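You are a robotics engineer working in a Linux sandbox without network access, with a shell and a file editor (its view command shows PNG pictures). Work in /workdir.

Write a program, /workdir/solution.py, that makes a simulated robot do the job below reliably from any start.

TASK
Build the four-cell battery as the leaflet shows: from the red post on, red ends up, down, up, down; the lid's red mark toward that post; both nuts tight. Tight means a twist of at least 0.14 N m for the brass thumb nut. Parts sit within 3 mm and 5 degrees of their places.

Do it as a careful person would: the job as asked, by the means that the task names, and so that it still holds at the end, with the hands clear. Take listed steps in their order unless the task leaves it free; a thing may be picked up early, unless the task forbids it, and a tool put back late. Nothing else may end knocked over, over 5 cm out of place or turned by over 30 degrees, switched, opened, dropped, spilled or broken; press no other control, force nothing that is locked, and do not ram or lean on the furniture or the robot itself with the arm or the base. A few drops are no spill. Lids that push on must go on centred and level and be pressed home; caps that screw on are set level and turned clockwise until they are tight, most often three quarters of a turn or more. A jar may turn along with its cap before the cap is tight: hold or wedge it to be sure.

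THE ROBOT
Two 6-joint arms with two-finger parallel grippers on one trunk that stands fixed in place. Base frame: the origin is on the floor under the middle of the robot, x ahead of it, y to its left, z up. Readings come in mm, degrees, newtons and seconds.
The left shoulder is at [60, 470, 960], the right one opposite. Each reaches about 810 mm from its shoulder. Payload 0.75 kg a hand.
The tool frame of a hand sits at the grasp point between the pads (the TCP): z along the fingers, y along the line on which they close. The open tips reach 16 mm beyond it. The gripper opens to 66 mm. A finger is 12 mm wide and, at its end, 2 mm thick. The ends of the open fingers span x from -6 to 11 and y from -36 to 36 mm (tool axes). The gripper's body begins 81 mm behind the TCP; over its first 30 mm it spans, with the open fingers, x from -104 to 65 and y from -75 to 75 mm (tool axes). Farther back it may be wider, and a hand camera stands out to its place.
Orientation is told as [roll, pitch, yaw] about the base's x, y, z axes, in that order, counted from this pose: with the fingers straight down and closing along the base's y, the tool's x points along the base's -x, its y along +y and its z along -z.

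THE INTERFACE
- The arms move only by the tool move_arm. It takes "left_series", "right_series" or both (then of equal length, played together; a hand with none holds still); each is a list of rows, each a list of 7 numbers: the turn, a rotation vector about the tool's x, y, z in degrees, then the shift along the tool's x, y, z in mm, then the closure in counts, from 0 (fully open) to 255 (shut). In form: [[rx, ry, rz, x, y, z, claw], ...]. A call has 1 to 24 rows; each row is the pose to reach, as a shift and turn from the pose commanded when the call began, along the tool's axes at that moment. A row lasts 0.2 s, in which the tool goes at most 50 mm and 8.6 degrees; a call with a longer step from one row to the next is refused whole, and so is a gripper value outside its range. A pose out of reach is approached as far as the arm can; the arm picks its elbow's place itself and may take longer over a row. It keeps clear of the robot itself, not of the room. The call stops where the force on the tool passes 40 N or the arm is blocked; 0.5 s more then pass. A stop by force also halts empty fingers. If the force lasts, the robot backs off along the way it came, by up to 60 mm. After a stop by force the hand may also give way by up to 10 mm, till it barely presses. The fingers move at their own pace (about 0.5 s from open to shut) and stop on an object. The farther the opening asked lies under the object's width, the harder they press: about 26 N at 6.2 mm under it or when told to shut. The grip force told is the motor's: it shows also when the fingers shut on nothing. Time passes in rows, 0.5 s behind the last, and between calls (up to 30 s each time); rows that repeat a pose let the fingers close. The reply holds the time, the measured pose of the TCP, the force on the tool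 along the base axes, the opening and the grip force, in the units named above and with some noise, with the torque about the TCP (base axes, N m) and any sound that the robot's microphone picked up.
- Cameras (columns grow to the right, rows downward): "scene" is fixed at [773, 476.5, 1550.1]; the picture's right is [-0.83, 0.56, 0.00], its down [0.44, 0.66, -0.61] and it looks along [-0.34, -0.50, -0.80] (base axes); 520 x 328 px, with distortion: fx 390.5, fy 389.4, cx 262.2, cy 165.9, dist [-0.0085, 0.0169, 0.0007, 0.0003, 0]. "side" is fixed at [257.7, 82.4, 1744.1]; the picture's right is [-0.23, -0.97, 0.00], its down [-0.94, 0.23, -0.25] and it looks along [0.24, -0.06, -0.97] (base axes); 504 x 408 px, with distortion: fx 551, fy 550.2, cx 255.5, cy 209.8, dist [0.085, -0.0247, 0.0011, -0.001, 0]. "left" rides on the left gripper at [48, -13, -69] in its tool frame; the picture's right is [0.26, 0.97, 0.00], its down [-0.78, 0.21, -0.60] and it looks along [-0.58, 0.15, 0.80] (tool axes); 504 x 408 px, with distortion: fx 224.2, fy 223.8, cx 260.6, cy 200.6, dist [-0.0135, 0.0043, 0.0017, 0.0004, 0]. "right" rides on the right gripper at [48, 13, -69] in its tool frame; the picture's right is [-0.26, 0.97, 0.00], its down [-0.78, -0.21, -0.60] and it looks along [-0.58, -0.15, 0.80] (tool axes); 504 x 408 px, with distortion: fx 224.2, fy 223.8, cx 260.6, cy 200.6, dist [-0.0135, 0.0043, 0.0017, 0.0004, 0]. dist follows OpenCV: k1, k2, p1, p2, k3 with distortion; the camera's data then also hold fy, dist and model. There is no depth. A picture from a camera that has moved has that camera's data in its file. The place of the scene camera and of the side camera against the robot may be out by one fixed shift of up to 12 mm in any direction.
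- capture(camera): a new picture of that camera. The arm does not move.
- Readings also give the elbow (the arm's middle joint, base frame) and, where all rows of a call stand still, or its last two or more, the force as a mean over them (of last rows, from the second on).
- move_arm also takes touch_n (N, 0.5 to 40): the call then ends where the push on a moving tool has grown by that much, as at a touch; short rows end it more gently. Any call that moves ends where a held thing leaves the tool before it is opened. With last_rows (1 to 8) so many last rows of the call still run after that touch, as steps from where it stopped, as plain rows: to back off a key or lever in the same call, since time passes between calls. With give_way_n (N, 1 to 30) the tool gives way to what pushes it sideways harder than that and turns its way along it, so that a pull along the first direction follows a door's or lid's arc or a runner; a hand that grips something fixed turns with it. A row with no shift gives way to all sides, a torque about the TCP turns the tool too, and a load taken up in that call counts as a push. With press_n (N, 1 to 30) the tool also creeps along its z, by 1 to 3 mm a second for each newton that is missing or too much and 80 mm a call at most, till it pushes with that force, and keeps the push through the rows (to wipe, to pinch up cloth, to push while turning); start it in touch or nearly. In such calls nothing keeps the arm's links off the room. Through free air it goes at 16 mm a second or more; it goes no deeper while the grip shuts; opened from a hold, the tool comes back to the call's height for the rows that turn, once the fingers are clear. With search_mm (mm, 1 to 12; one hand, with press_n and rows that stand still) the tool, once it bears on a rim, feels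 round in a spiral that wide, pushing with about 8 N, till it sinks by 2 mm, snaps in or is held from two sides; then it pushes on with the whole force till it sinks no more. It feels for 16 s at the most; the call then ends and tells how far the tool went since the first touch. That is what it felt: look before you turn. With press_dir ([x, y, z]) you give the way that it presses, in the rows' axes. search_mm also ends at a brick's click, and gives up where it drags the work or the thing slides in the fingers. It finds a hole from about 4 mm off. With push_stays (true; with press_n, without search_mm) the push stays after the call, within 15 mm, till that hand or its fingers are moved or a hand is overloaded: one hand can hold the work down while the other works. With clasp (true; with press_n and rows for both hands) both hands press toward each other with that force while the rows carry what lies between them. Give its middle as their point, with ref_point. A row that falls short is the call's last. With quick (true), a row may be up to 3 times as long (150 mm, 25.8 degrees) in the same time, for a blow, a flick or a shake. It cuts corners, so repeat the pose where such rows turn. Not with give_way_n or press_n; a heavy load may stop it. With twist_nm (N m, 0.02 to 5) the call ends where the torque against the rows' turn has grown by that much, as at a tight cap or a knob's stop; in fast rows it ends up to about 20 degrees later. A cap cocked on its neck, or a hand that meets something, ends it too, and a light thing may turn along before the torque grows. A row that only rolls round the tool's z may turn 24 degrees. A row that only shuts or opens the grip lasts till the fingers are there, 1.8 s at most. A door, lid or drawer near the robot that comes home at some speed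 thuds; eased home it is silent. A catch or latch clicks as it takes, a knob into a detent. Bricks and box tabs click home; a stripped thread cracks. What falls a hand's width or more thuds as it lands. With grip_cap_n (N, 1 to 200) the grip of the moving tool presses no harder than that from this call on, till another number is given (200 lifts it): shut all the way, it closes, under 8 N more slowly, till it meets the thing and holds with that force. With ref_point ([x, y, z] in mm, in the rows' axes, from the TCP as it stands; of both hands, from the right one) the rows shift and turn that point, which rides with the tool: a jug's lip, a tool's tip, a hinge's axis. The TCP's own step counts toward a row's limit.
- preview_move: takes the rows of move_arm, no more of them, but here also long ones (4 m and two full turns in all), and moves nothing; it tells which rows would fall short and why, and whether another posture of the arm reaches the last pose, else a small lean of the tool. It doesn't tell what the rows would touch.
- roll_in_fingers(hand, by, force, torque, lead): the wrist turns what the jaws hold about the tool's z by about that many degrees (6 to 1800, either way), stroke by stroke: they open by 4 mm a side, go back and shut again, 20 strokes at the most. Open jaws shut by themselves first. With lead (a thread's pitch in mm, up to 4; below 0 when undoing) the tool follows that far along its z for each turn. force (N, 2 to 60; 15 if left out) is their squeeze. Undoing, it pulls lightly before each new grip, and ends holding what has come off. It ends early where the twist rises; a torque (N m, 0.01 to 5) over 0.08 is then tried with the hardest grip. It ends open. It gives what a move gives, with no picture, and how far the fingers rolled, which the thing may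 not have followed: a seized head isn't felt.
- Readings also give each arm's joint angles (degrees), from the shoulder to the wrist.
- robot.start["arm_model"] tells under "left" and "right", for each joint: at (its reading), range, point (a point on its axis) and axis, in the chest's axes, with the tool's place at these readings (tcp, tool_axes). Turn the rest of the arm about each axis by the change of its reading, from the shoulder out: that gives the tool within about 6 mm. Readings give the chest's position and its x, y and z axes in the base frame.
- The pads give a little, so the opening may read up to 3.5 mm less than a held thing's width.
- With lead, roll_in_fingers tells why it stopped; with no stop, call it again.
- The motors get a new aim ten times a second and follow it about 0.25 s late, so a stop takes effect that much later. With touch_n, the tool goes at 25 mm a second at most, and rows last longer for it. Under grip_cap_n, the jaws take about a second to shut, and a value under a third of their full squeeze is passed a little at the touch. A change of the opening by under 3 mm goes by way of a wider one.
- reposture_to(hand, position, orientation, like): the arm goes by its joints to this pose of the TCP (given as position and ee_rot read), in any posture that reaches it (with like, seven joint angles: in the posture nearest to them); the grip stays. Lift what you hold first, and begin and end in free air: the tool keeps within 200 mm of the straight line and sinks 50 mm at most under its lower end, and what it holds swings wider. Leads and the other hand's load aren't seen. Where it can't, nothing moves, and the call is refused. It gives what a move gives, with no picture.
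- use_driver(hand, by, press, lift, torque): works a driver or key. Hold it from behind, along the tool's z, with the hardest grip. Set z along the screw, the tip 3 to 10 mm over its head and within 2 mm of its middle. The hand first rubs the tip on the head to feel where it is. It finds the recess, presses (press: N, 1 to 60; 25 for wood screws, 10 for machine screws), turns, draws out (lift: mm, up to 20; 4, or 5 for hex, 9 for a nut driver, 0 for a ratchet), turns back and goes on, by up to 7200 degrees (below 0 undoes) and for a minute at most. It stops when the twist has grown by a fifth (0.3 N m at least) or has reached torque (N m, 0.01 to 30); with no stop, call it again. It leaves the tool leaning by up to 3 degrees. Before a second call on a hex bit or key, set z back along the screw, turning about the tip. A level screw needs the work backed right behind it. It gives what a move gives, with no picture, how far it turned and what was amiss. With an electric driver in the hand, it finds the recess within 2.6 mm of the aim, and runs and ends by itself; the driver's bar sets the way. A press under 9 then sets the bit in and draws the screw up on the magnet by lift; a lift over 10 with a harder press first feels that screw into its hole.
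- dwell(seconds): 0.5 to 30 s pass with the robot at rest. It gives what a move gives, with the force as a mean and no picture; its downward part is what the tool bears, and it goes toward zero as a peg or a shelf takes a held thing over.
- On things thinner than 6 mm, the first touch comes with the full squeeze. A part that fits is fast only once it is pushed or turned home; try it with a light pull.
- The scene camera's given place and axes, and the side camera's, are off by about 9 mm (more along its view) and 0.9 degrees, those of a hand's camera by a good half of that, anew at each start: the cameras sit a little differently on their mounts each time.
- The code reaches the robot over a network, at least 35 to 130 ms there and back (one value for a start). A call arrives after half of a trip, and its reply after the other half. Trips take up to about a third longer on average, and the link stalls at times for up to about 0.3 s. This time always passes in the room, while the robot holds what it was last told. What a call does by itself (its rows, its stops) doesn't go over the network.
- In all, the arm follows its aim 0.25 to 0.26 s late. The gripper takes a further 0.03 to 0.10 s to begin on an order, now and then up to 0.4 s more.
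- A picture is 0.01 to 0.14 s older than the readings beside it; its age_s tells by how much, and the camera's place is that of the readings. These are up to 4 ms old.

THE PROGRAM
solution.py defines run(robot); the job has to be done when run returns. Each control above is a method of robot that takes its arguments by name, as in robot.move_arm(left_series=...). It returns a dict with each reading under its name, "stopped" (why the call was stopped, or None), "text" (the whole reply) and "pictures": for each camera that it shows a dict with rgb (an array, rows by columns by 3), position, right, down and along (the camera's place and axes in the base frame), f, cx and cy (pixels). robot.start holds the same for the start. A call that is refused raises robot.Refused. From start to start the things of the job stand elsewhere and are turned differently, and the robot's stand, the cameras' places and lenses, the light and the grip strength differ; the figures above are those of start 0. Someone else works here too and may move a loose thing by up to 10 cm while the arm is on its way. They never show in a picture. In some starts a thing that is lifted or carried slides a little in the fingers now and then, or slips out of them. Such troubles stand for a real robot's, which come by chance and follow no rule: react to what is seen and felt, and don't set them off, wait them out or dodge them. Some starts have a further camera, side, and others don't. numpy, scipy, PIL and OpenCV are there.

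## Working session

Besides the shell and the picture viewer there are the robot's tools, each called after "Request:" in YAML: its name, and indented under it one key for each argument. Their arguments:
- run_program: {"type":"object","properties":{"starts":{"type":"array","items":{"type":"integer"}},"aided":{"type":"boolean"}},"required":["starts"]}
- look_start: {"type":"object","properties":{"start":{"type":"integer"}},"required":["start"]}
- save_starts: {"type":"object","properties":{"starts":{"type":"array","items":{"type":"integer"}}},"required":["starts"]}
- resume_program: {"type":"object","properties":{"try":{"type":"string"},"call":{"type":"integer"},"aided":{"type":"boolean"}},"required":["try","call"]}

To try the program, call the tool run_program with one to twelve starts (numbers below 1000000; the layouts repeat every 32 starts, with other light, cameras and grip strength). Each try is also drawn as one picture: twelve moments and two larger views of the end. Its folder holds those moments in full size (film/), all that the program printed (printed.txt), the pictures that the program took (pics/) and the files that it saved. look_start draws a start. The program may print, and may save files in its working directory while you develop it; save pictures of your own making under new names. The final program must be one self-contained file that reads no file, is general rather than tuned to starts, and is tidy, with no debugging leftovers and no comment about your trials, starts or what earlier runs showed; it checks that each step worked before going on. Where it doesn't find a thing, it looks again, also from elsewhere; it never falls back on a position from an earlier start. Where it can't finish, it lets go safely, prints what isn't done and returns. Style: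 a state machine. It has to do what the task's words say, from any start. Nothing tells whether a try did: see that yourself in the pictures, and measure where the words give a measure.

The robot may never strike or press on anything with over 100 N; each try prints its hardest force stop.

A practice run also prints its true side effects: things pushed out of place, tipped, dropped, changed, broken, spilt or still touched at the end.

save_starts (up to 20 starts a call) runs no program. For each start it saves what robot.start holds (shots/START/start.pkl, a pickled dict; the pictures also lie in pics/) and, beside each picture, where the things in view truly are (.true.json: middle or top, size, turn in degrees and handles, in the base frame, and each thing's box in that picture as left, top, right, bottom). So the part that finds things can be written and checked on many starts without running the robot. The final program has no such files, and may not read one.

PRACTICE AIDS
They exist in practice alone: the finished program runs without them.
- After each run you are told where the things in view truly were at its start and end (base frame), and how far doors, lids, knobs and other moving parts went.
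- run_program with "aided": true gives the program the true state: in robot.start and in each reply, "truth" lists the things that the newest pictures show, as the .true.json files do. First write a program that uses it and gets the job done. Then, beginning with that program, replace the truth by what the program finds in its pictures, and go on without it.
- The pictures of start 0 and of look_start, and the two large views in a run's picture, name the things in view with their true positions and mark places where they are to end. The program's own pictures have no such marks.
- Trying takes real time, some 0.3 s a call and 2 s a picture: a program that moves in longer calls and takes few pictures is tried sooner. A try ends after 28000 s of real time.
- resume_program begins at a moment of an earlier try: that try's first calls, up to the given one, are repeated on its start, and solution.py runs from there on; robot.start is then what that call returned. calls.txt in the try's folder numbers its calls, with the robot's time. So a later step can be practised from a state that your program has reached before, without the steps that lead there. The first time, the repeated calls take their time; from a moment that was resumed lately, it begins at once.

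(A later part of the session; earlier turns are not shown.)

Request:
run_program:
  starts: [32,34,36,37,39,43,45,47,48,49,50,59]
  aided: true

```text
start 32: the program ran to its end; ended at 2971 s after 1242 calls; force stops 0; side effects: none; picture: runs/035_start32/film.png
truly, at the start (base frame, mm): teal cell middle [540.0, 250.0, 769.0], turned 0.0 degrees; teal cell middle [540.0, 145.0, 769.0], turned 0.0 degrees; teal cell middle [600.0, 250.0, 769.0], turned 0.0 degrees; teal cell middle [600.0, 145.0, 769.0], turned 0.0 degrees; white spacer middle [540.0, -175.0, 763.0], turned -90.0 degrees; grey contact lid middle [653.0, -256.0, 766.0], turned 51.0 degrees; brass thumb nut middle [490.0, -132.0, 758.0], turned 54.0 degrees; brass thumb nut middle [540.0, -7.0, 766.0], turned -42.0 degrees; cell holder middle [585.0, 10.0, 807.0], turned -90.0 degrees; cream pack board middle [575.0, 10.0, 758.0], turned -90.0 degrees
truly, at the end (base frame, mm): teal cell middle [584.0, -28.0, 799.0], turned -8.0 degrees; teal cell middle [584.0, 46.0, 799.0], turned -16.0 degrees; teal cell middle [584.0, -4.0, 799.0], turned -8.0 degrees; teal cell middle [584.0, 21.0, 799.0], turned 35.0 degrees; white spacer middle [584.0, 9.0, 823.0], turned -90.0 degrees; grey contact lid middle [584.0, 9.0, 842.0], turned -90.0 degrees; brass thumb nut middle [584.0, -52.0, 849.0], turned -3.0 degrees; brass thumb nut middle [584.0, 70.0, 849.0], turned -129.0 degrees; roll stick middle [595.0, 402.0, 816.0], turned to -0.0 degrees (shut -25.0, open 25.0); transmitter power button middle [595.0, 450.0, 792.0], slid to -0.0 (shut 0.0, open 2.0); radio transmitter middle [617.0, 450.0, 771.0], turned -90.0 degrees
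truly, parts that move: roll stick turns from -25 (shut) to 25 (open) degrees: -0 at the start, -0 to -0 on the way, -0 at the end; transmitter power button slides from 0 (shut) to 2 (open) mm: -0 at the start, -0 to -0 on the way, -0 at the end; motor bell turns from 0 (shut) to 360 (open) degrees: 0 at the start, 0 to 0 on the way, 0 at the end; tare button slides from 0 (shut) to 2 (open) mm: -0 at the start, -0 to -0 on the way, -0 at the end; top parts cabinet drawer slides from 0 (shut) to 315 (open) mm: 0 at the start, 0 to 0 on the way, 0 at the end; arming switch turns from -25 (shut) to 25 (open) degrees: -25 at the start, -25 to -25 on the way, -25 at the end; pliers handle turns from 0 (shut) to 35 (open) degrees: 0 at the start, 0 to 0 on the way, 0 at the end; throttle stick turns from -25 (shut) to 25 (open) degrees: -25 at the start, -25 to -25 on the way, -25 at the end
calls 1242 cpu 565 troubles 3 report c1242 t2971  The battery is built and both nuts are tight.

start 34: the program ran to its end; ended at 3981 s after 1828 calls; force stops 0; side effects: none; picture: runs/035_start34/film.png
truly, at the start (base frame, mm): teal cell middle [440.0, 150.0, 769.0], turned 0.0 degrees; teal cell middle [440.0, 45.0, 769.0], turned 0.0 degrees; teal cell middle [500.0, 150.0, 769.0], turned 0.0 degrees; teal cell middle [500.0, 45.0, 769.0], turned 0.0 degrees; white spacer middle [415.0, -275.0, 763.0], turned -70.0 degrees; grey contact lid middle [510.0, -275.0, 774.0], turned -90.0 degrees; brass thumb nut middle [372.0, -101.0, 757.0], turned 156.0 degrees; brass thumb nut middle [411.0, -130.0, 766.0], turned 165.0 degrees; roll stick middle [495.0, 302.0, 816.0], turned to -0.0 degrees (shut -25.0, open 25.0); cell holder middle [485.0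, -90.0, 807.0], turned -90.0 degrees; cream pack board middle [475.0, -90.0, 758.0], turned -90.0 degrees; transmitter power button middle [495.0, 350.0, 792.0], slid to -0.0 (shut 0.0, open 2.0); radio transmitter middle [518.0, 350.0, 771.0], turned -90.0 degrees; cell leaflet middle [674.0, 16.0, 883.0], turned -95.0 degrees; arming switch middle [550.0, 418.0, 806.0], turned to -25.0 degrees (shut -25.0, open 25.0)
truly, at the end (base frame, mm): teal cell middle [486.0, -124.0, 799.0], turned 151.0 degrees; teal cell middle [486.0, -50.0, 799.0], turned 22.0 degrees; teal cell middle [486.0, -99.0, 799.0], turned 172.0 degrees; teal cell middle [486.0, -75.0, 799.0], turned -97.0 degrees; white spacer middle [486.0, -87.0, 823.0], turned -90.0 degrees; grey contact lid middle [486.0, -87.0, 842.0], turned -90.0 degrees; brass thumb nut middle [485.0, -148.0, 849.0], turned -180.0 degrees; brass thumb nut middle [486.0, -26.0, 849.0], turned 108.0 degrees; radio transmitter middle [518.0, 350.0, 771.0], turned -90.0 degrees; arming switch middle [550.0, 418.0, 806.0], turned to -25.0 degrees (shut -25.0, open 25.0); cell holder middle [486.0, -87.0, 807.0], turned -90.0 degrees; cream pack board middle [476.0, -87.0, 758.0], turned -90.0 degrees; tare button middle [682.0, 375.0, 772.0], slid to -0.0 (shut 0.0, open 2.0); scale power button middle [682.0, 465.0, 772.0], slid to -0.0 (shut 0.0, open 2.0)
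truly, parts that move: roll stick turns from -25 (shut) to 25 (open) degrees: -0 at the start, -0 to -0 on the way, -0 at the end; transmitter power button slides from 0 (shut) to 2 (open) mm: -0 at the start, -0 to -0 on the way, -0 at the end; arming switch turns from -25 (shut) to 25 (open) degrees: -25 at the start, -25 to -25 on the way, -25 at the end; tare button slides from 0 (shut) to 2 (open) mm: -0 at the start, -0 to -0 on the way, -0 at the end; motor bell turns from 0 (shut) to 360 (open) degrees: 0 at the start, 0 to 0 on the way, 0 at the end; top parts cabinet drawer slides from 0 (shut) to 315 (open) mm: 0 at the start, 0 to 0 on the way, 0 at the end; scale power button slides from 0 (shut) to 2 (open) mm: -0 at the start, -0 to -0 on the way, -0 at the end; throttle stick turns from -25 (shut) to 25 (open) degrees: -25 at the start, -25 to -25 on the way, -25 at the end
calls 1828 cpu 512 troubles 9 report c1828 t3981  The battery is built and both nuts are tight.

start 36: the program ran to its end; ended at 2147 s after 845 calls; force stops 0; side effects: none; picture: runs/035_start36/film.png
truly, at the start (base frame, mm): teal cell middle [440.0, 200.0, 769.0], turned 0.0 degrees; teal cell middle [440.0, 95.0, 769.0], turned 0.0 degrees; teal cell middle [500.0, 200.0, 769.0], turned 0.0 degrees; teal cell middle [500.0, 95.0, 769.0], turned 0.0 degrees; white spacer middle [440.0, -225.0, 763.0], turned -90.0 degrees; grey contact lid middle [539.0, -313.0, 770.0], turned -93.0 degrees; brass thumb nut middle [530.0, -154.0, 766.0], turned 163.0 degrees; brass thumb nut middle [388.0, -184.0, 757.0], turned 62.0 degrees; cell holder middle [485.0, -40.0, 807.0], turned -90.0 degrees; cream pack board middle [475.0, -40.0, 758.0],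 turned -90.0 degrees; roll stick middle [495.0, 352.0, 816.0], turned to -0.0 degrees (shut -25.0, open 25.0); transmitter power button middle [495.0, 400.0, 792.0], slid to -0.0 (shut 0.0, open 2.0); cell leaflet middle [655.0, -10.0, 883.0], turned -90.0 degrees; radio transmitter middle [518.0, 400.0, 771.0], turned -90.0 degrees; throttle stick middle [483.0, 448.0, 813.0], turned to -25.0 degrees (shut -25.0, open 25.0); arming switch middle [550.0, 468.0, 806.0], turned to -25.0 degrees (shut -25.0, open 25.0)
truly, at the end (base frame, mm): teal cell middle [484.0, -77.0, 799.0], turned 180.0 degrees; teal cell middle [484.0, -28.0, 799.0], turned -8.0 degrees; teal cell middle [484.0, -52.0, 799.0], turned -98.0 degrees; teal cell middle [485.0, -3.0, 799.0], turned -8.0 degrees; white spacer middle [484.0, -40.0, 823.0], turned 90.0 degrees; grey contact lid middle [485.0, -40.0, 842.0], turned -91.0 degrees; brass thumb nut middle [485.0, 21.0, 849.0], turned 90.0 degrees; brass thumb nut middle [484.0, -101.0, 849.0], turned 22.0 degrees; roll stick middle [495.0, 352.0, 816.0], turned to -0.0 degrees (shut -25.0, open 25.0); throttle stick middle [483.0, 448.0, 813.0], turned to -25.0 degrees (shut -25.0, open 25.0); transmitter power button middle [495.0, 400.0, 792.0], slid to -0.0 (shut 0.0, open 2.0); radio transmitter middle [518.0, 400.0, 771.0], turned -90.0 degrees; arming switch middle [550.0, 468.0, 806.0], turned to -25.0 degrees (shut -25.0, open 25.0); cell holder middle [485.0, -40.0, 807.0], turned -90.0 degrees; cream pack board middle [475.0, -40.0, 758.0], turned -90.0 degrees; tare button middle [682.0, 425.0, 772.0], slid to -0.0 (shut 0.0, open 2.0)
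truly, parts that move: roll stick turns from -25 (shut) to 25 (open) degrees: -0 at the start, -0 to -0 on the way, -0 at the end; transmitter power button slides from 0 (shut) to 2 (open) mm: -0 at the start, -0 to -0 on the way, -0 at the end; throttle stick turns from -25 (shut) to 25 (open) degrees: -25 at the start, -25 to -25 on the way, -25 at the end; arming switch turns from -25 (shut) to 25 (open) degrees: -25 at the start, -25 to -25 on the way, -25 at the end; tare button slides from 0 (shut) to 2 (open) mm: -0 at the start, -0 to -0 on the way, -0 at the end; top parts cabinet drawer slides from 0 (shut) to 315 (open) mm: 0 at the start, 0 to 0 on the way, 0 at the end; motor bell turns from 0 (shut) to 360 (open) degrees: 0 at the start, 0 to 0 on the way, 0 at the end; pliers handle turns from 0 (shut) to 35 (open) degrees: 0 at the start, 0 to 0 on the way, 0 at the end
calls 845 cpu 390 troubles 1 report c845 t2147  The battery is built and both nuts are tight.

start 37: the program ran to its end; ended at 2262 s after 881 calls; force stops 0; side effects: none; picture: runs/035_start37/film.png
truly, at the start (base frame, mm): teal cell middle [440.0, 200.0, 769.0], turned 0.0 degrees; teal cell middle [440.0, 95.0, 769.0], turned 0.0 degrees; teal cell middle [500.0, 200.0, 769.0], turned 0.0 degrees; teal cell middle [500.0, 95.0, 769.0], turned 0.0 degrees; white spacer middle [412.0, -299.0, 763.0], turned -106.0 degrees; grey contact lid middle [510.0, -225.0, 774.0], turned -90.0 degrees; brass thumb nut middle [401.0, 89.0, 766.0], turned 115.0 degrees; brass thumb nut middle [453.0, -167.0, 766.0], turned 61.0 degrees; cell holder middle [485.0, -40.0, 807.0], turned -90.0 degrees; cream pack board middle [475.0, -40.0, 758.0], turned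 -90.0 degrees; cell leaflet middle [655.0, -10.0, 883.0], turned -90.0 degrees; roll stick middle [495.0, 352.0, 816.0], turned to -0.0 degrees (shut -25.0, open 25.0)
truly, at the end (base frame, mm): teal cell middle [484.0, -76.0, 799.0], turned -179.0 degrees; teal cell middle [484.0, -27.0, 799.0], turned -8.0 degrees; teal cell middle [485.0, -52.0, 799.0], turned -91.0 degrees; teal cell middle [484.0, -3.0, 799.0], turned 173.0 degrees; white spacer middle [484.0, -40.0, 823.0], turned 90.0 degrees; grey contact lid middle [484.0, -39.0, 842.0], turned -90.0 degrees; brass thumb nut middle [485.0, 22.0, 849.0], turned -14.0 degrees; brass thumb nut middle [484.0, -100.0, 849.0], turned 12.0 degrees; roll stick middle [495.0, 352.0, 816.0], turned to -0.0 degrees (shut -25.0, open 25.0); throttle stick middle [483.0, 448.0, 813.0], turned to -25.0 degrees (shut -25.0, open 25.0); transmitter power button middle [495.0, 400.0, 792.0], slid to -0.0 (shut 0.0, open 2.0); radio transmitter middle [517.0, 400.0, 771.0], turned -90.0 degrees; arming switch middle [550.0, 469.0, 806.0], turned to -25.0 degrees (shut -25.0, open 25.0); cell holder middle [485.0, -39.0, 807.0], turned -90.0 degrees; cream pack board middle [475.0, -40.0, 758.0], turned -90.0 degrees; tare button middle [682.0, 425.0, 772.0], slid to -0.0 (shut 0.0, open 2.0)
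truly, parts that move: roll stick turns from -25 (shut) to 25 (open) degrees: -0 at the start, -0 to -0 on the way, -0 at the end; throttle stick turns from -25 (shut) to 25 (open) degrees: -25 at the start, -25 to -25 on the way, -25 at the end; transmitter power button slides from 0 (shut) to 2 (open) mm: -0 at the start, -0 to -0 on the way, -0 at the end; arming switch turns from -25 (shut) to 25 (open) degrees: -25 at the start, -25 to -25 on the way, -25 at the end; tare button slides from 0 (shut) to 2 (open) mm: -0 at the start, -0 to -0 on the way, -0 at the end; top parts cabinet drawer slides from 0 (shut) to 315 (open) mm: 0 at the start, 0 to 0 on the way, 0 at the end; motor bell turns from 0 (shut) to 360 (open) degrees: 0 at the start, 0 to 0 on the way, 0 at the end; pliers handle turns from 0 (shut) to 35 (open) degrees: 0 at the start, 0 to 0 on the way, 0 at the end
calls 881 cpu 450 troubles 2 report c881 t2262  The battery is built and both nuts are tight.

start 39: the program ran to its end; ended at 2151 s after 859 calls; force stops 0; side effects: none; picture: runs/035_start39/film.png
truly, at the start (base frame, mm): teal cell middle [490.0, 250.0, 769.0], turned 0.0 degrees; teal cell middle [490.0, 145.0, 769.0], turned 0.0 degrees; teal cell middle [550.0, 250.0, 769.0], turned 0.0 degrees; teal cell middle [550.0, 145.0, 769.0], turned 0.0 degrees; white spacer middle [488.0, -199.0, 763.0], turned 113.0 degrees; grey contact lid middle [560.0, -175.0, 774.0], turned -90.0 degrees; brass thumb nut middle [422.0, -133.0, 757.0], turned -89.0 degrees; brass thumb nut middle [491.0, 10.0, 766.0], turned 76.0 degrees; cell holder middle [535.0, 10.0, 807.0], turned -90.0 degrees; cream pack board middle [525.0, 10.0, 758.0], turned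 -90.0 degrees; cell leaflet middle [705.0, 40.0, 883.0], turned -90.0 degrees
truly, at the end (base frame, mm): teal cell middle [534.0, -27.0, 799.0], turned -9.0 degrees; teal cell middle [534.0, 22.0, 799.0], turned 15.0 degrees; teal cell middle [534.0, -2.0, 799.0], turned 0.0 degrees; teal cell middle [534.0, 47.0, 799.0], turned -23.0 degrees; white spacer middle [534.0, 10.0, 823.0], turned 90.0 degrees; grey contact lid middle [534.0, 11.0, 842.0], turned -90.0 degrees; brass thumb nut middle [534.0, -51.0, 849.0], turned 169.0 degrees; brass thumb nut middle [534.0, 71.0, 849.0], turned 6.0 degrees; roll stick middle [545.0, 402.0, 816.0], turned to -0.0 degrees (shut -25.0, open 25.0); transmitter power button middle [545.0, 450.0, 792.0], slid to -0.0 (shut 0.0, open 2.0); throttle stick middle [533.0, 498.0, 813.0], turned to -25.0 degrees (shut -25.0, open 25.0); radio transmitter middle [567.0, 450.0, 771.0], turned -90.0 degrees; arming switch middle [600.0, 519.0, 806.0], turned to -25.0 degrees (shut -25.0, open 25.0); cell holder middle [534.0, 10.0, 807.0], turned -90.0 degrees; cream pack board middle [524.0, 10.0, 758.0], turned -90.0 degrees
truly, parts that move: roll stick turns from -25 (shut) to 25 (open) degrees: -0 at the start, -0 to -0 on the way, -0 at the end; transmitter power button slides from 0 (shut) to 2 (open) mm: -0 at the start, -0 to -0 on the way, -0 at the end; throttle stick turns from -25 (shut) to 25 (open) degrees: -25 at the start, -25 to -25 on the way, -25 at the end; arming switch turns from -25 (shut) to 25 (open) degrees: -25 at the start, -25 to -25 on the way, -25 at the end; top parts cabinet drawer slides from 0 (shut) to 315 (open) mm: 0 at the start, 0 to 0 on the way, 0 at the end; pliers handle turns from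 0 (shut) to 35 (open) degrees: 0 at the start, 0 to 0 on the way, 0 at the end; motor bell turns from 0 (shut) to 360 (open) degrees: -0 at the start, -0 to -0 on the way, 0 at the end
calls 859 cpu 344 troubles 0 report c859 t2151  The battery is built and both nuts are tight.

start 43: the program ran to its end; ended at 2123 s after 897 calls; force stops 0; side effects: none; picture: runs/035_start43/film.png
truly, at the start (base frame, mm): teal cell middle [490.0, 200.0, 769.0], turned 0.0 degrees; teal cell middle [490.0, 95.0, 769.0], turned 0.0 degrees; teal cell middle [550.0, 200.0, 769.0], turned 0.0 degrees; teal cell middle [550.0, 95.0, 769.0], turned 0.0 degrees; white spacer middle [445.0, -164.0, 761.0], turned -85.0 degrees; grey contact lid middle [500.0, -311.0, 774.0], turned -156.0 degrees; brass thumb nut middle [452.0, 38.0, 766.0], turned -11.0 degrees; brass thumb nut middle [609.0, -287.0, 758.0], turned -65.0 degrees; roll stick middle [545.0, 352.0, 816.0], turned to -0.0 degrees (shut -25.0, open 25.0); transmitter power button middle [545.0, 400.0, 792.0], slid to -0.0 (shut 0.0, open 2.0); radio transmitter middle [568.0, 400.0, 771.0], turned -90.0 degrees; cell holder middle [535.0, -40.0, 807.0], turned -90.0 degrees; cream pack board middle [525.0, -40.0, 758.0], turned -90.0 degrees; cell leaflet middle [705.0, -10.0, 883.0], turned -90.0 degrees; tare button middle [732.0, 425.0, 772.0], slid to -0.0 (shut 0.0, open 2.0); scale power button middle [732.0, 515.0, 772.0], slid to -0.0 (shut 0.0, open 2.0)
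truly, at the end (base frame, mm): teal cell middle [534.0, -78.0, 799.0], turned 175.0 degrees; teal cell middle [534.0, -28.0, 799.0], turned -107.0 degrees; teal cell middle [534.0, -53.0, 799.0], turned -1.0 degrees; teal cell middle [534.0, -4.0, 799.0], turned 119.0 degrees; white spacer middle [534.0, -41.0, 823.0], turned -90.0 degrees; grey contact lid middle [534.0, -41.0, 842.0], turned -90.0 degrees; brass thumb nut middle [535.0, 20.0, 849.0], turned -74.0 degrees; brass thumb nut middle [534.0, -102.0, 849.0], turned -103.0 degrees; roll stick middle [545.0, 352.0, 816.0], turned to -0.0 degrees (shut -25.0, open 25.0); throttle stick middle [533.0, 448.0, 813.0], turned to -25.0 degrees (shut -25.0, open 25.0); radio transmitter middle [568.0, 400.0, 771.0], turned -90.0 degrees; cell holder middle [534.0, -41.0, 807.0], turned -90.0 degrees; cream pack board middle [525.0, -41.0, 758.0], turned -90.0 degrees
truly, parts that move: roll stick turns from -25 (shut) to 25 (open) degrees: -0 at the start, -0 to -0 on the way, -0 at the end; transmitter power button slides from 0 (shut) to 2 (open) mm: -0 at the start, -0 to -0 on the way, -0 at the end; tare button slides from 0 (shut) to 2 (open) mm: -0 at the start, -0 to -0 on the way, -0 at the end; scale power button slides from 0 (shut) to 2 (open) mm: -0 at the start, -0 to -0 on the way, -0 at the end; motor bell turns from 0 (shut) to 360 (open) degrees: 0 at the start, 0 to 0 on the way, 0 at the end; top parts cabinet drawer slides from 0 (shut) to 315 (open) mm: 0 at the start, 0 to 0 on the way, 0 at the end; pliers handle turns from 0 (shut) to 35 (open) degrees: 0 at the start, 0 to 0 on the way, 0 at the end; arming switch turns from -25 (shut) to 25 (open) degrees: -25 at the start, -25 to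 -25 on the way, -25 at the end
calls 897 cpu 308 troubles 2 report c897 t2123  The battery is built and both nuts are tight.

start 45: the program ran to its end; ended at 2507 s after 1080 calls; force stops 0; side effects: none; picture: runs/035_start45/film.png
truly, at the start (base frame, mm): teal cell middle [490.0, 150.0, 769.0], turned 0.0 degrees; teal cell middle [490.0, 45.0, 769.0], turned 0.0 degrees; teal cell middle [550.0, 150.0, 769.0], turned 0.0 degrees; teal cell middle [550.0, 45.0, 769.0], turned 0.0 degrees; white spacer middle [489.0, -300.0, 763.0], turned -96.0 degrees; grey contact lid middle [603.0, -365.0, 770.0], turned -58.0 degrees; brass thumb nut middle [433.0, -200.0, 757.0], turned -165.0 degrees; brass thumb nut middle [510.0, -194.0, 766.0], turned 123.0 degrees; roll stick middle [545.0, 302.0, 816.0], turned to -0.0 degrees (shut -25.0, open 25.0); cell holder middle [535.0, -90.0, 807.0], turned -90.0 degrees; cream pack board middle [525.0, -90.0, 758.0], turned -90.0 degrees; transmitter power button middle [545.0, 350.0, 792.0], slid to -0.0 (shut 0.0, open 2.0); radio transmitter middle [567.0, 350.0, 771.0], turned -90.0 degrees; throttle stick middle [533.0, 398.0, 813.0], turned to -25.0 degrees (shut -25.0, open 25.0); cell leaflet middle [705.0, -60.0, 883.0], turned -90.0 degrees; arming switch middle [600.0, 419.0, 806.0], turned to -25.0 degrees (shut -25.0, open 25.0)
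truly, at the end (base frame, mm): teal cell middle [534.0, -126.0, 799.0], turned 180.0 degrees; teal cell middle [534.0, -77.0, 799.0], turned -98.0 degrees; teal cell middle [534.0, -102.0, 799.0], turned 23.0 degrees; teal cell middle [534.0, -53.0, 799.0], turned 37.0 degrees; white spacer middle [534.0, -89.0, 823.0], turned 90.0 degrees; grey contact lid middle [533.0, -89.0, 842.0], turned -90.0 degrees; brass thumb nut middle [534.0, -150.0, 849.0], turned 166.0 degrees; brass thumb nut middle [534.0, -28.0, 849.0], turned 91.0 degrees; roll stick middle [545.0, 302.0, 816.0], turned to -0.0 degrees (shut -25.0, open 25.0); throttle stick middle [533.0, 398.0, 813.0], turned to -25.0 degrees (shut -25.0, open 25.0); transmitter power button middle [545.0, 350.0, 792.0], slid to -0.0 (shut 0.0, open 2.0); radio transmitter middle [567.0, 350.0, 771.0], turned -90.0 degrees; arming switch middle [600.0, 419.0, 806.0], turned to -25.0 degrees (shut -25.0, open 25.0); cell holder middle [534.0, -89.0, 807.0], turned -90.0 degrees; cream pack board middle [525.0, -90.0, 758.0], turned -90.0 degrees
truly, parts that move: roll stick turns from -25 (shut) to 25 (open) degrees: -0 at the start, -0 to -0 on the way, -0 at the end; transmitter power button slides from 0 (shut) to 2 (open) mm: -0 at the start, -0 to -0 on the way, -0 at the end; throttle stick turns from -25 (shut) to 25 (open) degrees: -25 at the start, -25 to -25 on the way, -25 at the end; arming switch turns from -25 (shut) to 25 (open) degrees: -25 at the start, -25 to -25 on the way, -25 at the end; motor bell turns from 0 (shut) to 360 (open) degrees: 0 at the start, 0 to 0 on the way, 0 at the end; tare button slides from 0 (shut) to 2 (open) mm: -0 at the start, -0 to -0 on the way, -0 at the end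; scale power button slides from 0 (shut) to 2 (open) mm: -0 at the start, -0 to -0 on the way, -0 at the end; top parts cabinet drawer slides from 0 (shut) to 315 (open) mm: 0 at the start, 0 to 0 on the way, 0 at the end
calls 1080 cpu 337 troubles 2 report c1080 t2507  The battery is built and both nuts are tight.

start 47: the program ran to its end; ended at 1791 s after 707 calls; force stops 0; side effects: none; picture: runs/035_start47/film.png
truly, at the start (base frame, mm): teal cell middle [440.0, 250.0, 769.0], turned 0.0 degrees; teal cell middle [440.0, 145.0, 769.0], turned 0.0 degrees; teal cell middle [500.0, 250.0, 769.0], turned 0.0 degrees; teal cell middle [500.0, 145.0, 769.0], turned 0.0 degrees; white spacer middle [428.0, -186.0, 763.0], turned 73.0 degrees; grey contact lid middle [510.0, -175.0, 774.0], turned -90.0 degrees; brass thumb nut middle [441.0, -6.0, 766.0], turned 42.0 degrees; brass thumb nut middle [385.0, 82.0, 757.0], turned -166.0 degrees; cell holder middle [485.0, 10.0, 807.0], turned -90.0 degrees; cream pack board middle [475.0, 10.0, 758.0], turned -90.0 degrees; roll stick middle [495.0, 402.0, 816.0], turned to -0.0 degrees (shut -25.0, open 25.0); cell leaflet middle [655.0, 40.0, 883.0], turned -90.0 degrees; transmitter power button middle [495.0, 450.0, 792.0], slid to -0.0 (shut 0.0, open 2.0); radio transmitter middle [518.0, 450.0, 771.0], turned -90.0 degrees; throttle stick middle [483.0, 498.0, 813.0], turned to -25.0 degrees (shut -25.0, open 25.0); arming switch middle [550.0, 518.0, 806.0], turned to -25.0 degrees (shut -25.0, open 25.0)
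truly, at the end (base frame, mm): teal cell middle [485.0, -27.0, 799.0], turned -90.0 degrees; teal cell middle [484.0, 22.0, 799.0], turned 165.0 degrees; teal cell middle [485.0, -2.0, 799.0], turned -91.0 degrees; teal cell middle [484.0, 47.0, 799.0], turned -31.0 degrees; white spacer middle [484.0, 10.0, 823.0], turned 90.0 degrees; grey contact lid middle [484.0, 10.0, 842.0], turned -90.0 degrees; brass thumb nut middle [484.0, 70.0, 849.0], turned -50.0 degrees; brass thumb nut middle [484.0, -52.0, 849.0], turned 86.0 degrees; roll stick middle [495.0, 402.0, 816.0], turned to -0.0 degrees (shut -25.0, open 25.0); transmitter power button middle [495.0, 450.0, 792.0], slid to -0.0 (shut 0.0, open 2.0); throttle stick middle [483.0, 498.0, 813.0], turned to -25.0 degrees (shut -25.0, open 25.0); radio transmitter middle [518.0, 450.0, 771.0], turned -90.0 degrees; arming switch middle [550.0, 518.0, 806.0], turned to -25.0 degrees (shut -25.0, open 25.0); cell holder middle [484.0, 9.0, 807.0], turned -90.0 degrees; cream pack board middle [475.0, 9.0, 758.0], turned -90.0 degrees; cell leaflet middle [655.0, 40.0, 883.0], turned -90.0 degrees
truly, parts that move: roll stick turns from -25 (shut) to 25 (open) degrees: -0 at the start, -0 to -0 on the way, -0 at the end; transmitter power button slides from 0 (shut) to 2 (open) mm: -0 at the start, -0 to -0 on the way, -0 at the end; throttle stick turns from -25 (shut) to 25 (open) degrees: -25 at the start, -25 to -25 on the way, -25 at the end; arming switch turns from -25 (shut) to 25 (open) degrees: -25 at the start, -25 to -25 on the way, -25 at the end; motor bell turns from 0 (shut) to 360 (open) degrees: 0 at the start, 0 to 0 on the way, 0 at the end; pliers handle turns from 0 (shut) to 35 (open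) degrees: 0 at the start, 0 to 0 on the way, 0 at the end; top parts cabinet drawer slides from 0 (shut) to 315 (open) mm: 0 at the start, 0 to 0 on the way, 0 at the end
calls 707 cpu 377 troubles 0 report c707 t1791  The battery is built and both nuts are tight.

start 48: the program ran to its end; ended at 2554 s after 1014 calls; force stops 0; side effects: none; picture: runs/035_start48/film.png
truly, at the start (base frame, mm): teal cell middle [490.0, 250.0, 769.0], turned 0.0 degrees; teal cell middle [490.0, 145.0, 769.0], turned 0.0 degrees; teal cell middle [550.0, 250.0, 769.0], turned 0.0 degrees; teal cell middle [550.0, 145.0, 769.0], turned 0.0 degrees; white spacer middle [467.0, -238.0, 763.0], turned -127.0 degrees; grey contact lid middle [560.0, -175.0, 774.0], turned -90.0 degrees; brass thumb nut middle [413.0, 3.0, 757.0], turned 81.0 degrees; brass thumb nut middle [578.0, 3.0, 766.0], turned 58.0 degrees; cell holder middle [535.0, 10.0, 807.0], turned -90.0 degrees; cream pack board middle [525.0, 10.0, 758.0], turned -90.0 degrees; cell leaflet middle [705.0, 40.0, 883.0], turned -90.0 degrees; roll stick middle [545.0, 402.0, 816.0], turned to -0.0 degrees (shut -25.0, open 25.0)
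truly, at the end (base frame, mm): teal cell middle [534.0, -27.0, 799.0], turned -7.0 degrees; teal cell middle [534.0, 22.0, 799.0], turned -179.0 degrees; teal cell middle [534.0, -2.0, 799.0], turned 0.0 degrees; teal cell middle [534.0, 47.0, 799.0], turned -23.0 degrees; white spacer middle [533.0, 10.0, 823.0], turned -90.0 degrees; grey contact lid middle [534.0, 10.0, 842.0], turned -91.0 degrees; brass thumb nut middle [534.0, -51.0, 849.0], turned 115.0 degrees; brass thumb nut middle [534.0, 71.0, 849.0], turned 48.0 degrees; roll stick middle [545.0, 402.0, 816.0], turned to -0.0 degrees (shut -25.0, open 25.0); transmitter power button middle [545.0, 450.0, 792.0], slid to -0.0 (shut 0.0, open 2.0); throttle stick middle [533.0, 498.0, 813.0], turned to -25.0 degrees (shut -25.0, open 25.0); radio transmitter middle [567.0, 450.0, 771.0], turned -90.0 degrees; arming switch middle [600.0, 519.0, 806.0], turned to -25.0 degrees (shut -25.0, open 25.0); cell holder middle [534.0, 10.0, 807.0], turned -90.0 degrees; cream pack board middle [524.0, 10.0, 758.0], turned -90.0 degrees
truly, parts that move: roll stick turns from -25 (shut) to 25 (open) degrees: -0 at the start, -0 to -0 on the way, -0 at the end; transmitter power button slides from 0 (shut) to 2 (open) mm: -0 at the start, -0 to -0 on the way, -0 at the end; throttle stick turns from -25 (shut) to 25 (open) degrees: -25 at the start, -25 to -25 on the way, -25 at the end; arming switch turns from -25 (shut) to 25 (open) degrees: -25 at the start, -25 to -25 on the way, -25 at the end; top parts cabinet drawer slides from 0 (shut) to 315 (open) mm: 0 at the start, 0 to 0 on the way, 0 at the end; motor bell turns from 0 (shut) to 360 (open) degrees: 0 at the start, 0 to 0 on the way, 0 at the end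; pliers handle turns from 0 (shut) to 35 (open) degrees: 0 at the start, 0 to 0 on the way, 0 at the end
calls 1014 cpu 499 troubles 5 report c1014 t2554  The battery is built and both nuts are tight.

start 49: the program ran to its end; ended at 2058 s after 827 calls; force stops 0; side effects: none; picture: runs/035_start49/film.png
truly, at the start (base frame, mm): teal cell middle [390.0, 200.0, 769.0], turned 0.0 degrees; teal cell middle [390.0, 95.0, 769.0], turned 0.0 degrees; teal cell middle [450.0, 200.0, 769.0], turned 0.0 degrees; teal cell middle [450.0, 95.0, 769.0], turned 0.0 degrees; white spacer middle [364.0, -300.0, 763.0], turned -81.0 degrees; grey contact lid middle [477.0, -236.0, 774.0], turned -90.0 degrees; brass thumb nut middle [332.0, 181.0, 757.0], turned 86.0 degrees; brass thumb nut middle [423.0, -179.0, 766.0], turned -33.0 degrees; roll stick middle [445.0, 352.0, 816.0], turned to -0.0 degrees (shut -25.0, open 25.0); transmitter power button middle [445.0, 400.0, 792.0], slid to -0.0 (shut 0.0, open 2.0); cell holder middle [435.0, -40.0, 807.0], turned -90.0 degrees; throttle stick middle [433.0, 448.0, 813.0], turned to -25.0 degrees (shut -25.0, open 25.0); radio transmitter middle [467.0, 400.0, 771.0], turned -90.0 degrees; cream pack board middle [425.0, -40.0, 758.0], turned -90.0 degrees; arming switch middle [500.0, 469.0, 806.0], turned to -25.0 degrees (shut -25.0, open 25.0); cell leaflet middle [605.0, -10.0, 883.0], turned -90.0 degrees
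truly, at the end (base frame, mm): teal cell middle [435.0, -77.0, 799.0], turned 1.0 degrees; teal cell middle [435.0, -28.0, 799.0], turned -7.0 degrees; teal cell middle [435.0, -53.0, 799.0], turned -90.0 degrees; teal cell middle [435.0, -4.0, 799.0], turned -113.0 degrees; white spacer middle [435.0, -40.0, 823.0], turned -90.0 degrees; grey contact lid middle [435.0, -41.0, 842.0], turned -90.0 degrees; brass thumb nut middle [435.0, 21.0, 849.0], turned -13.0 degrees; brass thumb nut middle [435.0, -101.0, 849.0], turned -73.0 degrees; roll stick middle [445.0, 352.0, 816.0], turned to -0.0 degrees (shut -25.0, open 25.0); transmitter power button middle [445.0, 400.0, 792.0], slid to -0.0 (shut 0.0, open 2.0); throttle stick middle [433.0, 448.0, 813.0], turned to -25.0 degrees (shut -25.0, open 25.0); radio transmitter middle [467.0, 400.0, 771.0], turned -90.0 degrees; arming switch middle [500.0, 469.0, 806.0], turned to -25.0 degrees (shut -25.0, open 25.0); cell holder middle [435.0, -40.0, 807.0], turned -90.0 degrees; cream pack board middle [425.0, -41.0, 758.0], turned -90.0 degrees; red propeller nut middle [736.0, -229.0, 947.0], turned -90.0 degrees
truly, parts that move: roll stick turns from -25 (shut) to 25 (open) degrees: -0 at the start, -0 to -0 on the way, -0 at the end; transmitter power button slides from 0 (shut) to 2 (open) mm: -0 at the start, -0 to -0 on the way, -0 at the end; throttle stick turns from -25 (shut) to 25 (open) degrees: -25 at the start, -25 to -25 on the way, -25 at the end; arming switch turns from -25 (shut) to 25 (open) degrees: -25 at the start, -25 to -25 on the way, -25 at the end; tare button slides from 0 (shut) to 2 (open) mm: -0 at the start, -0 to -0 on the way, -0 at the end; top parts cabinet drawer slides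 from 0 (shut) to 315 (open) mm: 0 at the start, 0 to 0 on the way, 0 at the end; motor bell turns from 0 (shut) to 360 (open) degrees: 0 at the start, 0 to 0 on the way, 0 at the end; pliers handle turns from 0 (shut) to 35 (open) degrees: 0 at the start, 0 to 0 on the way, 0 at the end
calls 827 cpu 421 troubles 3 report c827 t2058  The battery is built and both nuts are tight.

start 50: the program ran to its end; ended at 2677 s after 1120 calls; force stops 0; side effects: none; picture: runs/035_start50/film.png
truly, at the start (base frame, mm): teal cell middle [540.0, 250.0, 769.0], turned 0.0 degrees; teal cell middle [540.0, 145.0, 769.0], turned 0.0 degrees; teal cell middle [600.0, 250.0, 769.0], turned 0.0 degrees; teal cell middle [600.0, 145.0, 769.0], turned 0.0 degrees; white spacer middle [510.0, -176.0, 763.0], turned 73.0 degrees; grey contact lid middle [669.0, -296.0, 765.0], turned -109.0 degrees; brass thumb nut middle [492.0, 130.0, 760.0], turned -102.0 degrees; brass thumb nut middle [527.0, 67.0, 766.0], turned 59.0 degrees; cell holder middle [585.0, 10.0, 807.0], turned -90.0 degrees; roll stick middle [595.0, 402.0, 816.0], turned to -0.0 degrees (shut -25.0, open 25.0); cream pack board middle [575.0, 10.0, 758.0], turned -90.0 degrees; transmitter power button middle [595.0, 450.0, 792.0], slid to -0.0 (shut 0.0, open 2.0); throttle stick middle [583.0, 498.0, 813.0], turned to -25.0 degrees (shut -25.0, open 25.0); radio transmitter middle [618.0, 450.0, 771.0], turned -90.0 degrees
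truly, at the end (base frame, mm): teal cell middle [584.0, -27.0, 799.0], turned -9.0 degrees; teal cell middle [584.0, 22.0, 799.0], turned 50.0 degrees; teal cell middle [584.0, -2.0, 799.0], turned 113.0 degrees; teal cell middle [584.0, 46.0, 799.0], turned -9.0 degrees; white spacer middle [584.0, 10.0, 823.0], turned 90.0 degrees; grey contact lid middle [584.0, 10.0, 842.0], turned -90.0 degrees; brass thumb nut middle [584.0, -51.0, 849.0], turned -37.0 degrees; brass thumb nut middle [584.0, 71.0, 849.0], turned -29.0 degrees; roll stick middle [595.0, 402.0, 816.0], turned to -0.0 degrees (shut -25.0, open 25.0); transmitter power button middle [595.0, 450.0, 792.0], slid to -0.0 (shut 0.0, open 2.0); throttle stick middle [583.0, 498.0, 813.0], turned to -25.0 degrees (shut -25.0, open 25.0); radio transmitter middle [618.0, 450.0, 771.0], turned -90.0 degrees; arming switch middle [650.0, 518.0, 806.0], turned to -25.0 degrees (shut -25.0, open 25.0)
truly, parts that move: roll stick turns from -25 (shut) to 25 (open) degrees: -0 at the start, -0 to -0 on the way, -0 at the end; transmitter power button slides from 0 (shut) to 2 (open) mm: -0 at the start, -0 to -0 on the way, -0 at the end; throttle stick turns from -25 (shut) to 25 (open) degrees: -25 at the start, -25 to -25 on the way, -25 at the end; arming switch turns from -25 (shut) to 25 (open) degrees: -25 at the start, -25 to -25 on the way, -25 at the end; top parts cabinet drawer slides from 0 (shut) to 315 (open) mm: 0 at the start, 0 to 0 on the way, 0 at the end; motor bell turns from 0 (shut) to 360 (open) degrees: 0 at the start, 0 to 0 on the way, 0 at the end; tare button slides from 0 (shut) to 2 (open) mm: -0 at the start, -0 to -0 on the way, -0 at the end; pliers handle turns from 0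 (shut) to 35 (open) degrees: 0 at the start, 0 to 0 on the way, 0 at the end
calls 1120 cpu 565 troubles 0 report c1120 t2677  The battery is built and both nuts are tight.

start 59: the program ran to its end; ended at 2190 s after 866 calls; force stops 0; side effects: none; picture: runs/035_start59/film.png
truly, at the start (base frame, mm): teal cell middle [390.0, 150.0, 769.0], turned 0.0 degrees; teal cell middle [390.0, 45.0, 769.0], turned 0.0 degrees; teal cell middle [450.0, 150.0, 769.0], turned 0.0 degrees; teal cell middle [450.0, 45.0, 769.0], turned 0.0 degrees; white spacer middle [376.0, -327.0, 763.0], turned -93.0 degrees; grey contact lid middle [351.0, -164.0, 770.0], turned 109.0 degrees; brass thumb nut middle [352.0, -64.0, 766.0], turned 8.0 degrees; brass thumb nut middle [329.0, 21.0, 757.0], turned -106.0 degrees; roll stick middle [445.0, 302.0, 816.0], turned to -0.0 degrees (shut -25.0, open 25.0); cell holder middle [435.0, -90.0, 807.0], turned -90.0 degrees; cream pack board middle [425.0, -90.0, 758.0], turned -90.0 degrees; cell leaflet middle [606.0, -45.0, 883.0], turned -90.0 degrees; transmitter power button middle [445.0, 350.0, 792.0], slid to -0.0 (shut 0.0, open 2.0); radio transmitter middle [467.0, 350.0, 771.0], turned -90.0 degrees; throttle stick middle [433.0, 398.0, 813.0], turned to -25.0 degrees (shut -25.0, open 25.0); arming switch middle [500.0, 419.0, 806.0], turned to -25.0 degrees (shut -25.0, open 25.0)
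truly, at the end (base frame, mm): teal cell middle [435.0, -125.0, 799.0], turned 0.0 degrees; teal cell middle [435.0, -52.0, 799.0], turned -98.0 degrees; teal cell middle [435.0, -101.0, 799.0], turned -90.0 degrees; teal cell middle [435.0, -77.0, 799.0], turned -98.0 degrees; white spacer middle [435.0, -89.0, 823.0], turned -90.0 degrees; grey contact lid middle [435.0, -89.0, 842.0], turned -90.0 degrees; brass thumb nut middle [435.0, -28.0, 849.0], turned -169.0 degrees; brass thumb nut middle [435.0, -150.0, 849.0], turned -156.0 degrees; roll stick middle [445.0, 302.0, 816.0], turned to -0.0 degrees (shut -25.0, open 25.0); throttle stick middle [433.0, 398.0, 813.0], turned to -25.0 degrees (shut -25.0, open 25.0); transmitter power button middle [445.0, 350.0, 792.0], slid to -0.0 (shut 0.0, open 2.0); radio transmitter middle [467.0, 350.0, 771.0], turned -90.0 degrees; arming switch middle [500.0, 419.0, 806.0], turned to -25.0 degrees (shut -25.0, open 25.0); cell holder middle [435.0, -89.0, 807.0], turned -90.0 degrees; cream pack board middle [426.0, -89.0, 758.0], turned -90.0 degrees; cell leaflet middle [606.0, -45.0, 883.0], turned -90.0 degrees
truly, parts that move: roll stick turns from -25 (shut) to 25 (open) degrees: -0 at the start, -0 to -0 on the way, -0 at the end; transmitter power button slides from 0 (shut) to 2 (open) mm: -0 at the start, -0 to -0 on the way, -0 at the end; throttle stick turns from -25 (shut) to 25 (open) degrees: -25 at the start, -25 to -25 on the way, -25 at the end; arming switch turns from -25 (shut) to 25 (open) degrees: -25 at the start, -25 to -25 on the way, -25 at the end; motor bell turns from 0 (shut) to 360 (open) degrees: 0 at the start, 0 to 0 on the way, 0 at the end; tare button slides from 0 (shut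) to 2 (open) mm: -0 at the start, -0 to -0 on the way, -0 at the end; pliers handle turns from 0 (shut) to 35 (open) degrees: 0 at the start, 0 to 0 on the way, 0 at the end; top parts cabinet drawer slides from 0 (shut) to 315 (open) mm: 0 at the start, 0 to 0 on the way, 0 at the end
calls 866 cpu 480 troubles 4 report c866 t2190  The battery is built and both nuts are tight.
```

```bash
cd /workdir; for r in 32 34 36 37 43 45 48 49 59; do echo "== $r"; grep -B1 '^!!' runs/035_start$r/out.txt | grep -v '^--' | cut -c1-230; done
```

```text
== 32
#inspect c99 t295 cell 2 L102:0.60 L104:0.68 
!!c104 -> n[15 92 11]t90y-90m1.03 inspect: the nut is not where it was seen
#take c373 t984  pick right 55@-90 q82 R376:0.66 fNO 
!!c376 take: the spacer is not where it was seen
#screw_down c768 t1892  stroke right 80 48 R774:0.60 f0.62/0.4mm0d R780:0.56 f0.46/0.3mm0d 80 80 80 79 80 80 79 80 79 80 80 79 80 79 80 79 R859:0.47 f0.57/0.8mm0d sit [-0.5 -0.4 2.3 -0.0 -0.0 -0.0] R861:0.53 f0.60/1.9mm0d R864:0.4
!!c1103 screw_down: the nut on the black post is not seen to be tight
== 34
#set_in c591 t1493  L596:0.52 fNO R597:0.71 fNO 
!!c597 set_in: the nut and the holder are not seen as they should be
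  L615:0.60 fNO R616:0.84 fNO 
!!c616 set_in: the nut on the black post is not seen in its seat
#inspect c618 t1552 nut on the black post R620:0.96 R622:0.54 
!!c622 -> n[-0 -61 97]t0y80m1.66 inspect: the nut is not where it was seen
#screw_down c662 t1683  stroke right 180 0 R667:0.79 f0.60/1.4mm0d R669:0.77 f0.59/0.2mm0d 180 180 180 180 180 180 180 R716:0.74 f0.77/0.6mm2d sit [-0.6 -1.1 2.5 -1.4 -0.8 0.0] R719:0.70 f0.63/0.9mm0d R721:0.67 f0.61/0.2mm0d 180 1
!!c953 screw_down: the nut on the black post is not seen to be tight
#screw_down c1027 t2466  stroke right 180 0 R1030:0.87 f0.62/0.8mm0d R1032:0.77 f0.66/0.2mm0d 2S 34 4S 34 4S R1059:0.81 f0.61/1.1mm0d sit [-0.1 -1.2 2.1 0.3 0.2 -0.0] R1061:0.91 f0.63/0.4mm0d R1064:0.79 f0.66/0.2mm0d 3S 34 6S 35 5
!!c1191 screw_down: the nut on the black post is not seen to be tight
#screw_down c1197 t2775  stroke right 180 0 R1200:0.94 f0.66/0.7mm0d R1203:0.80 f0.61/0.2mm0d 5S 35 8S 35 8S R1232:0.87 f0.66/1.6mm1d sit [-0.4 -1.1 2.9 0.4 0.5 -0.0] R1234:0.94 f0.64/0.2mm0d R1236:0.85 f0.66/0.2mm0d 6S 35 10S 35 
!!c1281 screw_down: what the right hand held has slipped
#screw_down c1290 t2947  stroke right 180 0 R1293:0.88 f0.64/1.3mm0d R1295:0.86 f0.64/0.3mm0d 7S 34 10S 35 9S R1324:0.89 f0.65/1.4mm0d sit [-0.2 -0.2 2.0 0.2 0.3 -0.0] R1326:0.90 f0.67/0.3mm0d R1328:0.82 f0.62/0.3mm0d 8S 34 10S 34
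!!c1451 screw_down: the nut on the black post is not seen to be tight
#screw_down c1458 t3263  stroke right 180 0 R1461:0.88 f0.67/0.8mm0d R1463:0.78 f0.64/0.2mm0d 11S 34 13S 34 14S R1489:0.77 f0.63/1.1mm0d sit [-0.5 -0.9 2.6 0.3 0.4 -0.0] R1491:0.86 f0.64/0.4mm0d R1494:0.79 f0.63/0.1mm0d 12S 34 15S
!!c1604 screw_down: what the right hand held has slipped
#screw_down c1613 t3556  stroke right 180 0 R1616:0.93 f0.68/0.7mm0d R1619:0.80 f0.63/0.2mm0d 13S 33 16S 34 16S R1645:0.89 f0.59/1.2mm0d sit [-0.1 -0.5 2.7 0.1 0.2 -0.0] R1647:0.84 f0.63/0.4mm0d R1650:0.79 f0.65/0.4mm0d 15S 34 17S
!!c1777 screw_down: the nut on the black post is not seen to be tight
== 36
#inspect c138 t397 cell 3 R143:0.77 R145:0.69 
!!c145 (cpu 29) -> n[36 -98 11]t90y-150m1.35 inspect: the nut is not where it was seen
== 37
#inspect c46 t166 cell 1 L48:0.68 L50:0.78 
!!c50 -> n[14 104 11]t90y61m1.02 inspect: the nut is not where it was seen
#carry c69 t260  
!!c70 carry: the left arm was stopped: stopped in row 8 (left hand): the held thing left the tool; the commanded pose is now the measured one
== 43
#screw_down c378 t924  stroke left 95 45 L383:0.68 f0.62/0.7mm0d L385:0.69 f0.66/0.4mm0d 94 94 95 94 94 95 95 95 94 94 95 95 95 L478:0.44 f0.52/0.4mm1d sit [-0.5 -0.3 1.4 -1.3 0.1 -0.0] L481:0.63 f0.58/0.8mm0d L487:0.58 f0.60/0.4m
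!!c555 screw_down: the left arm is held up
#inspect c600 t1429 nut on the black post R603:0.00 R605:0.48 
!!c605 -> n[74 -229 2]t90y29m1.01 inspect: the nut is not where it was seen
== 45
#screw_down c709 t1745  stroke right 105 45 R711:0.91 f0.50/1.5mm0d R713:1.00 f0.58/0.3mm0d 22S 34 22S 34 40 33 39 34 26S 33 28S 33 29S 33 
!!c792 screw_down: the right arm was stopped: stopped in row 13 (right hand): the held thing left the tool; the commanded pose is now the measured one
#screw_down c801 t1946  stroke right 105 45 R804:0.96 f0.63/1.4mm1d R808:0.98 f0.61/0.5mm0d 29S 33 39 34 30S 34 39 34 38 34 39 34 39 34 39 34 1S R902:0.98 f0.53/0.5mm2d sit [0.0 -2.3 0.5 1.6 -0.1 0.0] R904:0.96 f0.42/1.1mm0d R907:
!!c915 screw_down: the right arm was stopped: stopped in row 10 (right hand): the held thing left the tool; the commanded pose is now the measured one
== 48
#take c373 t987  pick left 14@177 q60 L376:0.79 f0.36/0.7mm0d L378:0.77 fNO 
!!c378 take: the nut is not where it was seen
  R641:0.59 f0.45/7.7mm1d L642:0.74 f0.51/6.1mm2d NOSIT [-1.2 -1.0 -5.1 0.5 -3.3 -0.0] 
!!c642 set_in: the nut on the black post is not seen in its seat
  R682:0.62 f0.36/7.6mm0d L683:0.00 f0.70/5.8mm1d NOSIT [-0.4 -0.3 -5.4 -1.3 0.3 -0.0] 
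!!c683 set_in: the nut on the black post is not seen in its seat
#set_in c708 t1816  L712:0.48 f0.44/1.4mm2d R713:0.33 fNO L716:0.50 
!!c716 set_in: the nut and the holder are not seen as they should be
#set_in c720 t1846  L724:0.11 f0.47/1.9mm3d R725:0.35 fNO L727:0.63 
!!c727 set_in: the nut and the holder are not seen as they should be
== 49
#screw_down c596 t1505  stroke right 180 0 R601:0.86 f0.42/0.6mm0d R603:0.82 fNO 
!!c603 screw_down: the nut is not where it was seen
#screw_down c609 t1545  stroke right 180 0 R612:0.92 f0.51/0.7mm0d R614:0.81 fNO 
!!c614 screw_down: the nut is not where it was seen
#screw_down c621 t1580  stroke right 180 0 R624:0.88 fNO 
!!c624 screw_down: the nut is not where it was seen
== 59
#take c400 t1014  pick right 15@-127 q94 R403:0.83 fNO 
!!c403 take: the nut is not where it was seen
#inspect c404 t1038 nut on the red post R407:0.80 R409:0.53 
!!c409 -> n[-83 28 9]t0y56m1.61 inspect: the nut is not where it was seen
#set_in c430 t1126  L434:0.64 f0.78/0.9mm1d R435:0.16 
!!c435 set_in: the nut and the holder are not seen as they should be
#set_in c438 t1148  L442:0.71 f0.86/0.3mm1d R443:0.21 
!!c443 set_in: the nut and the holder are not seen as they should be
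```

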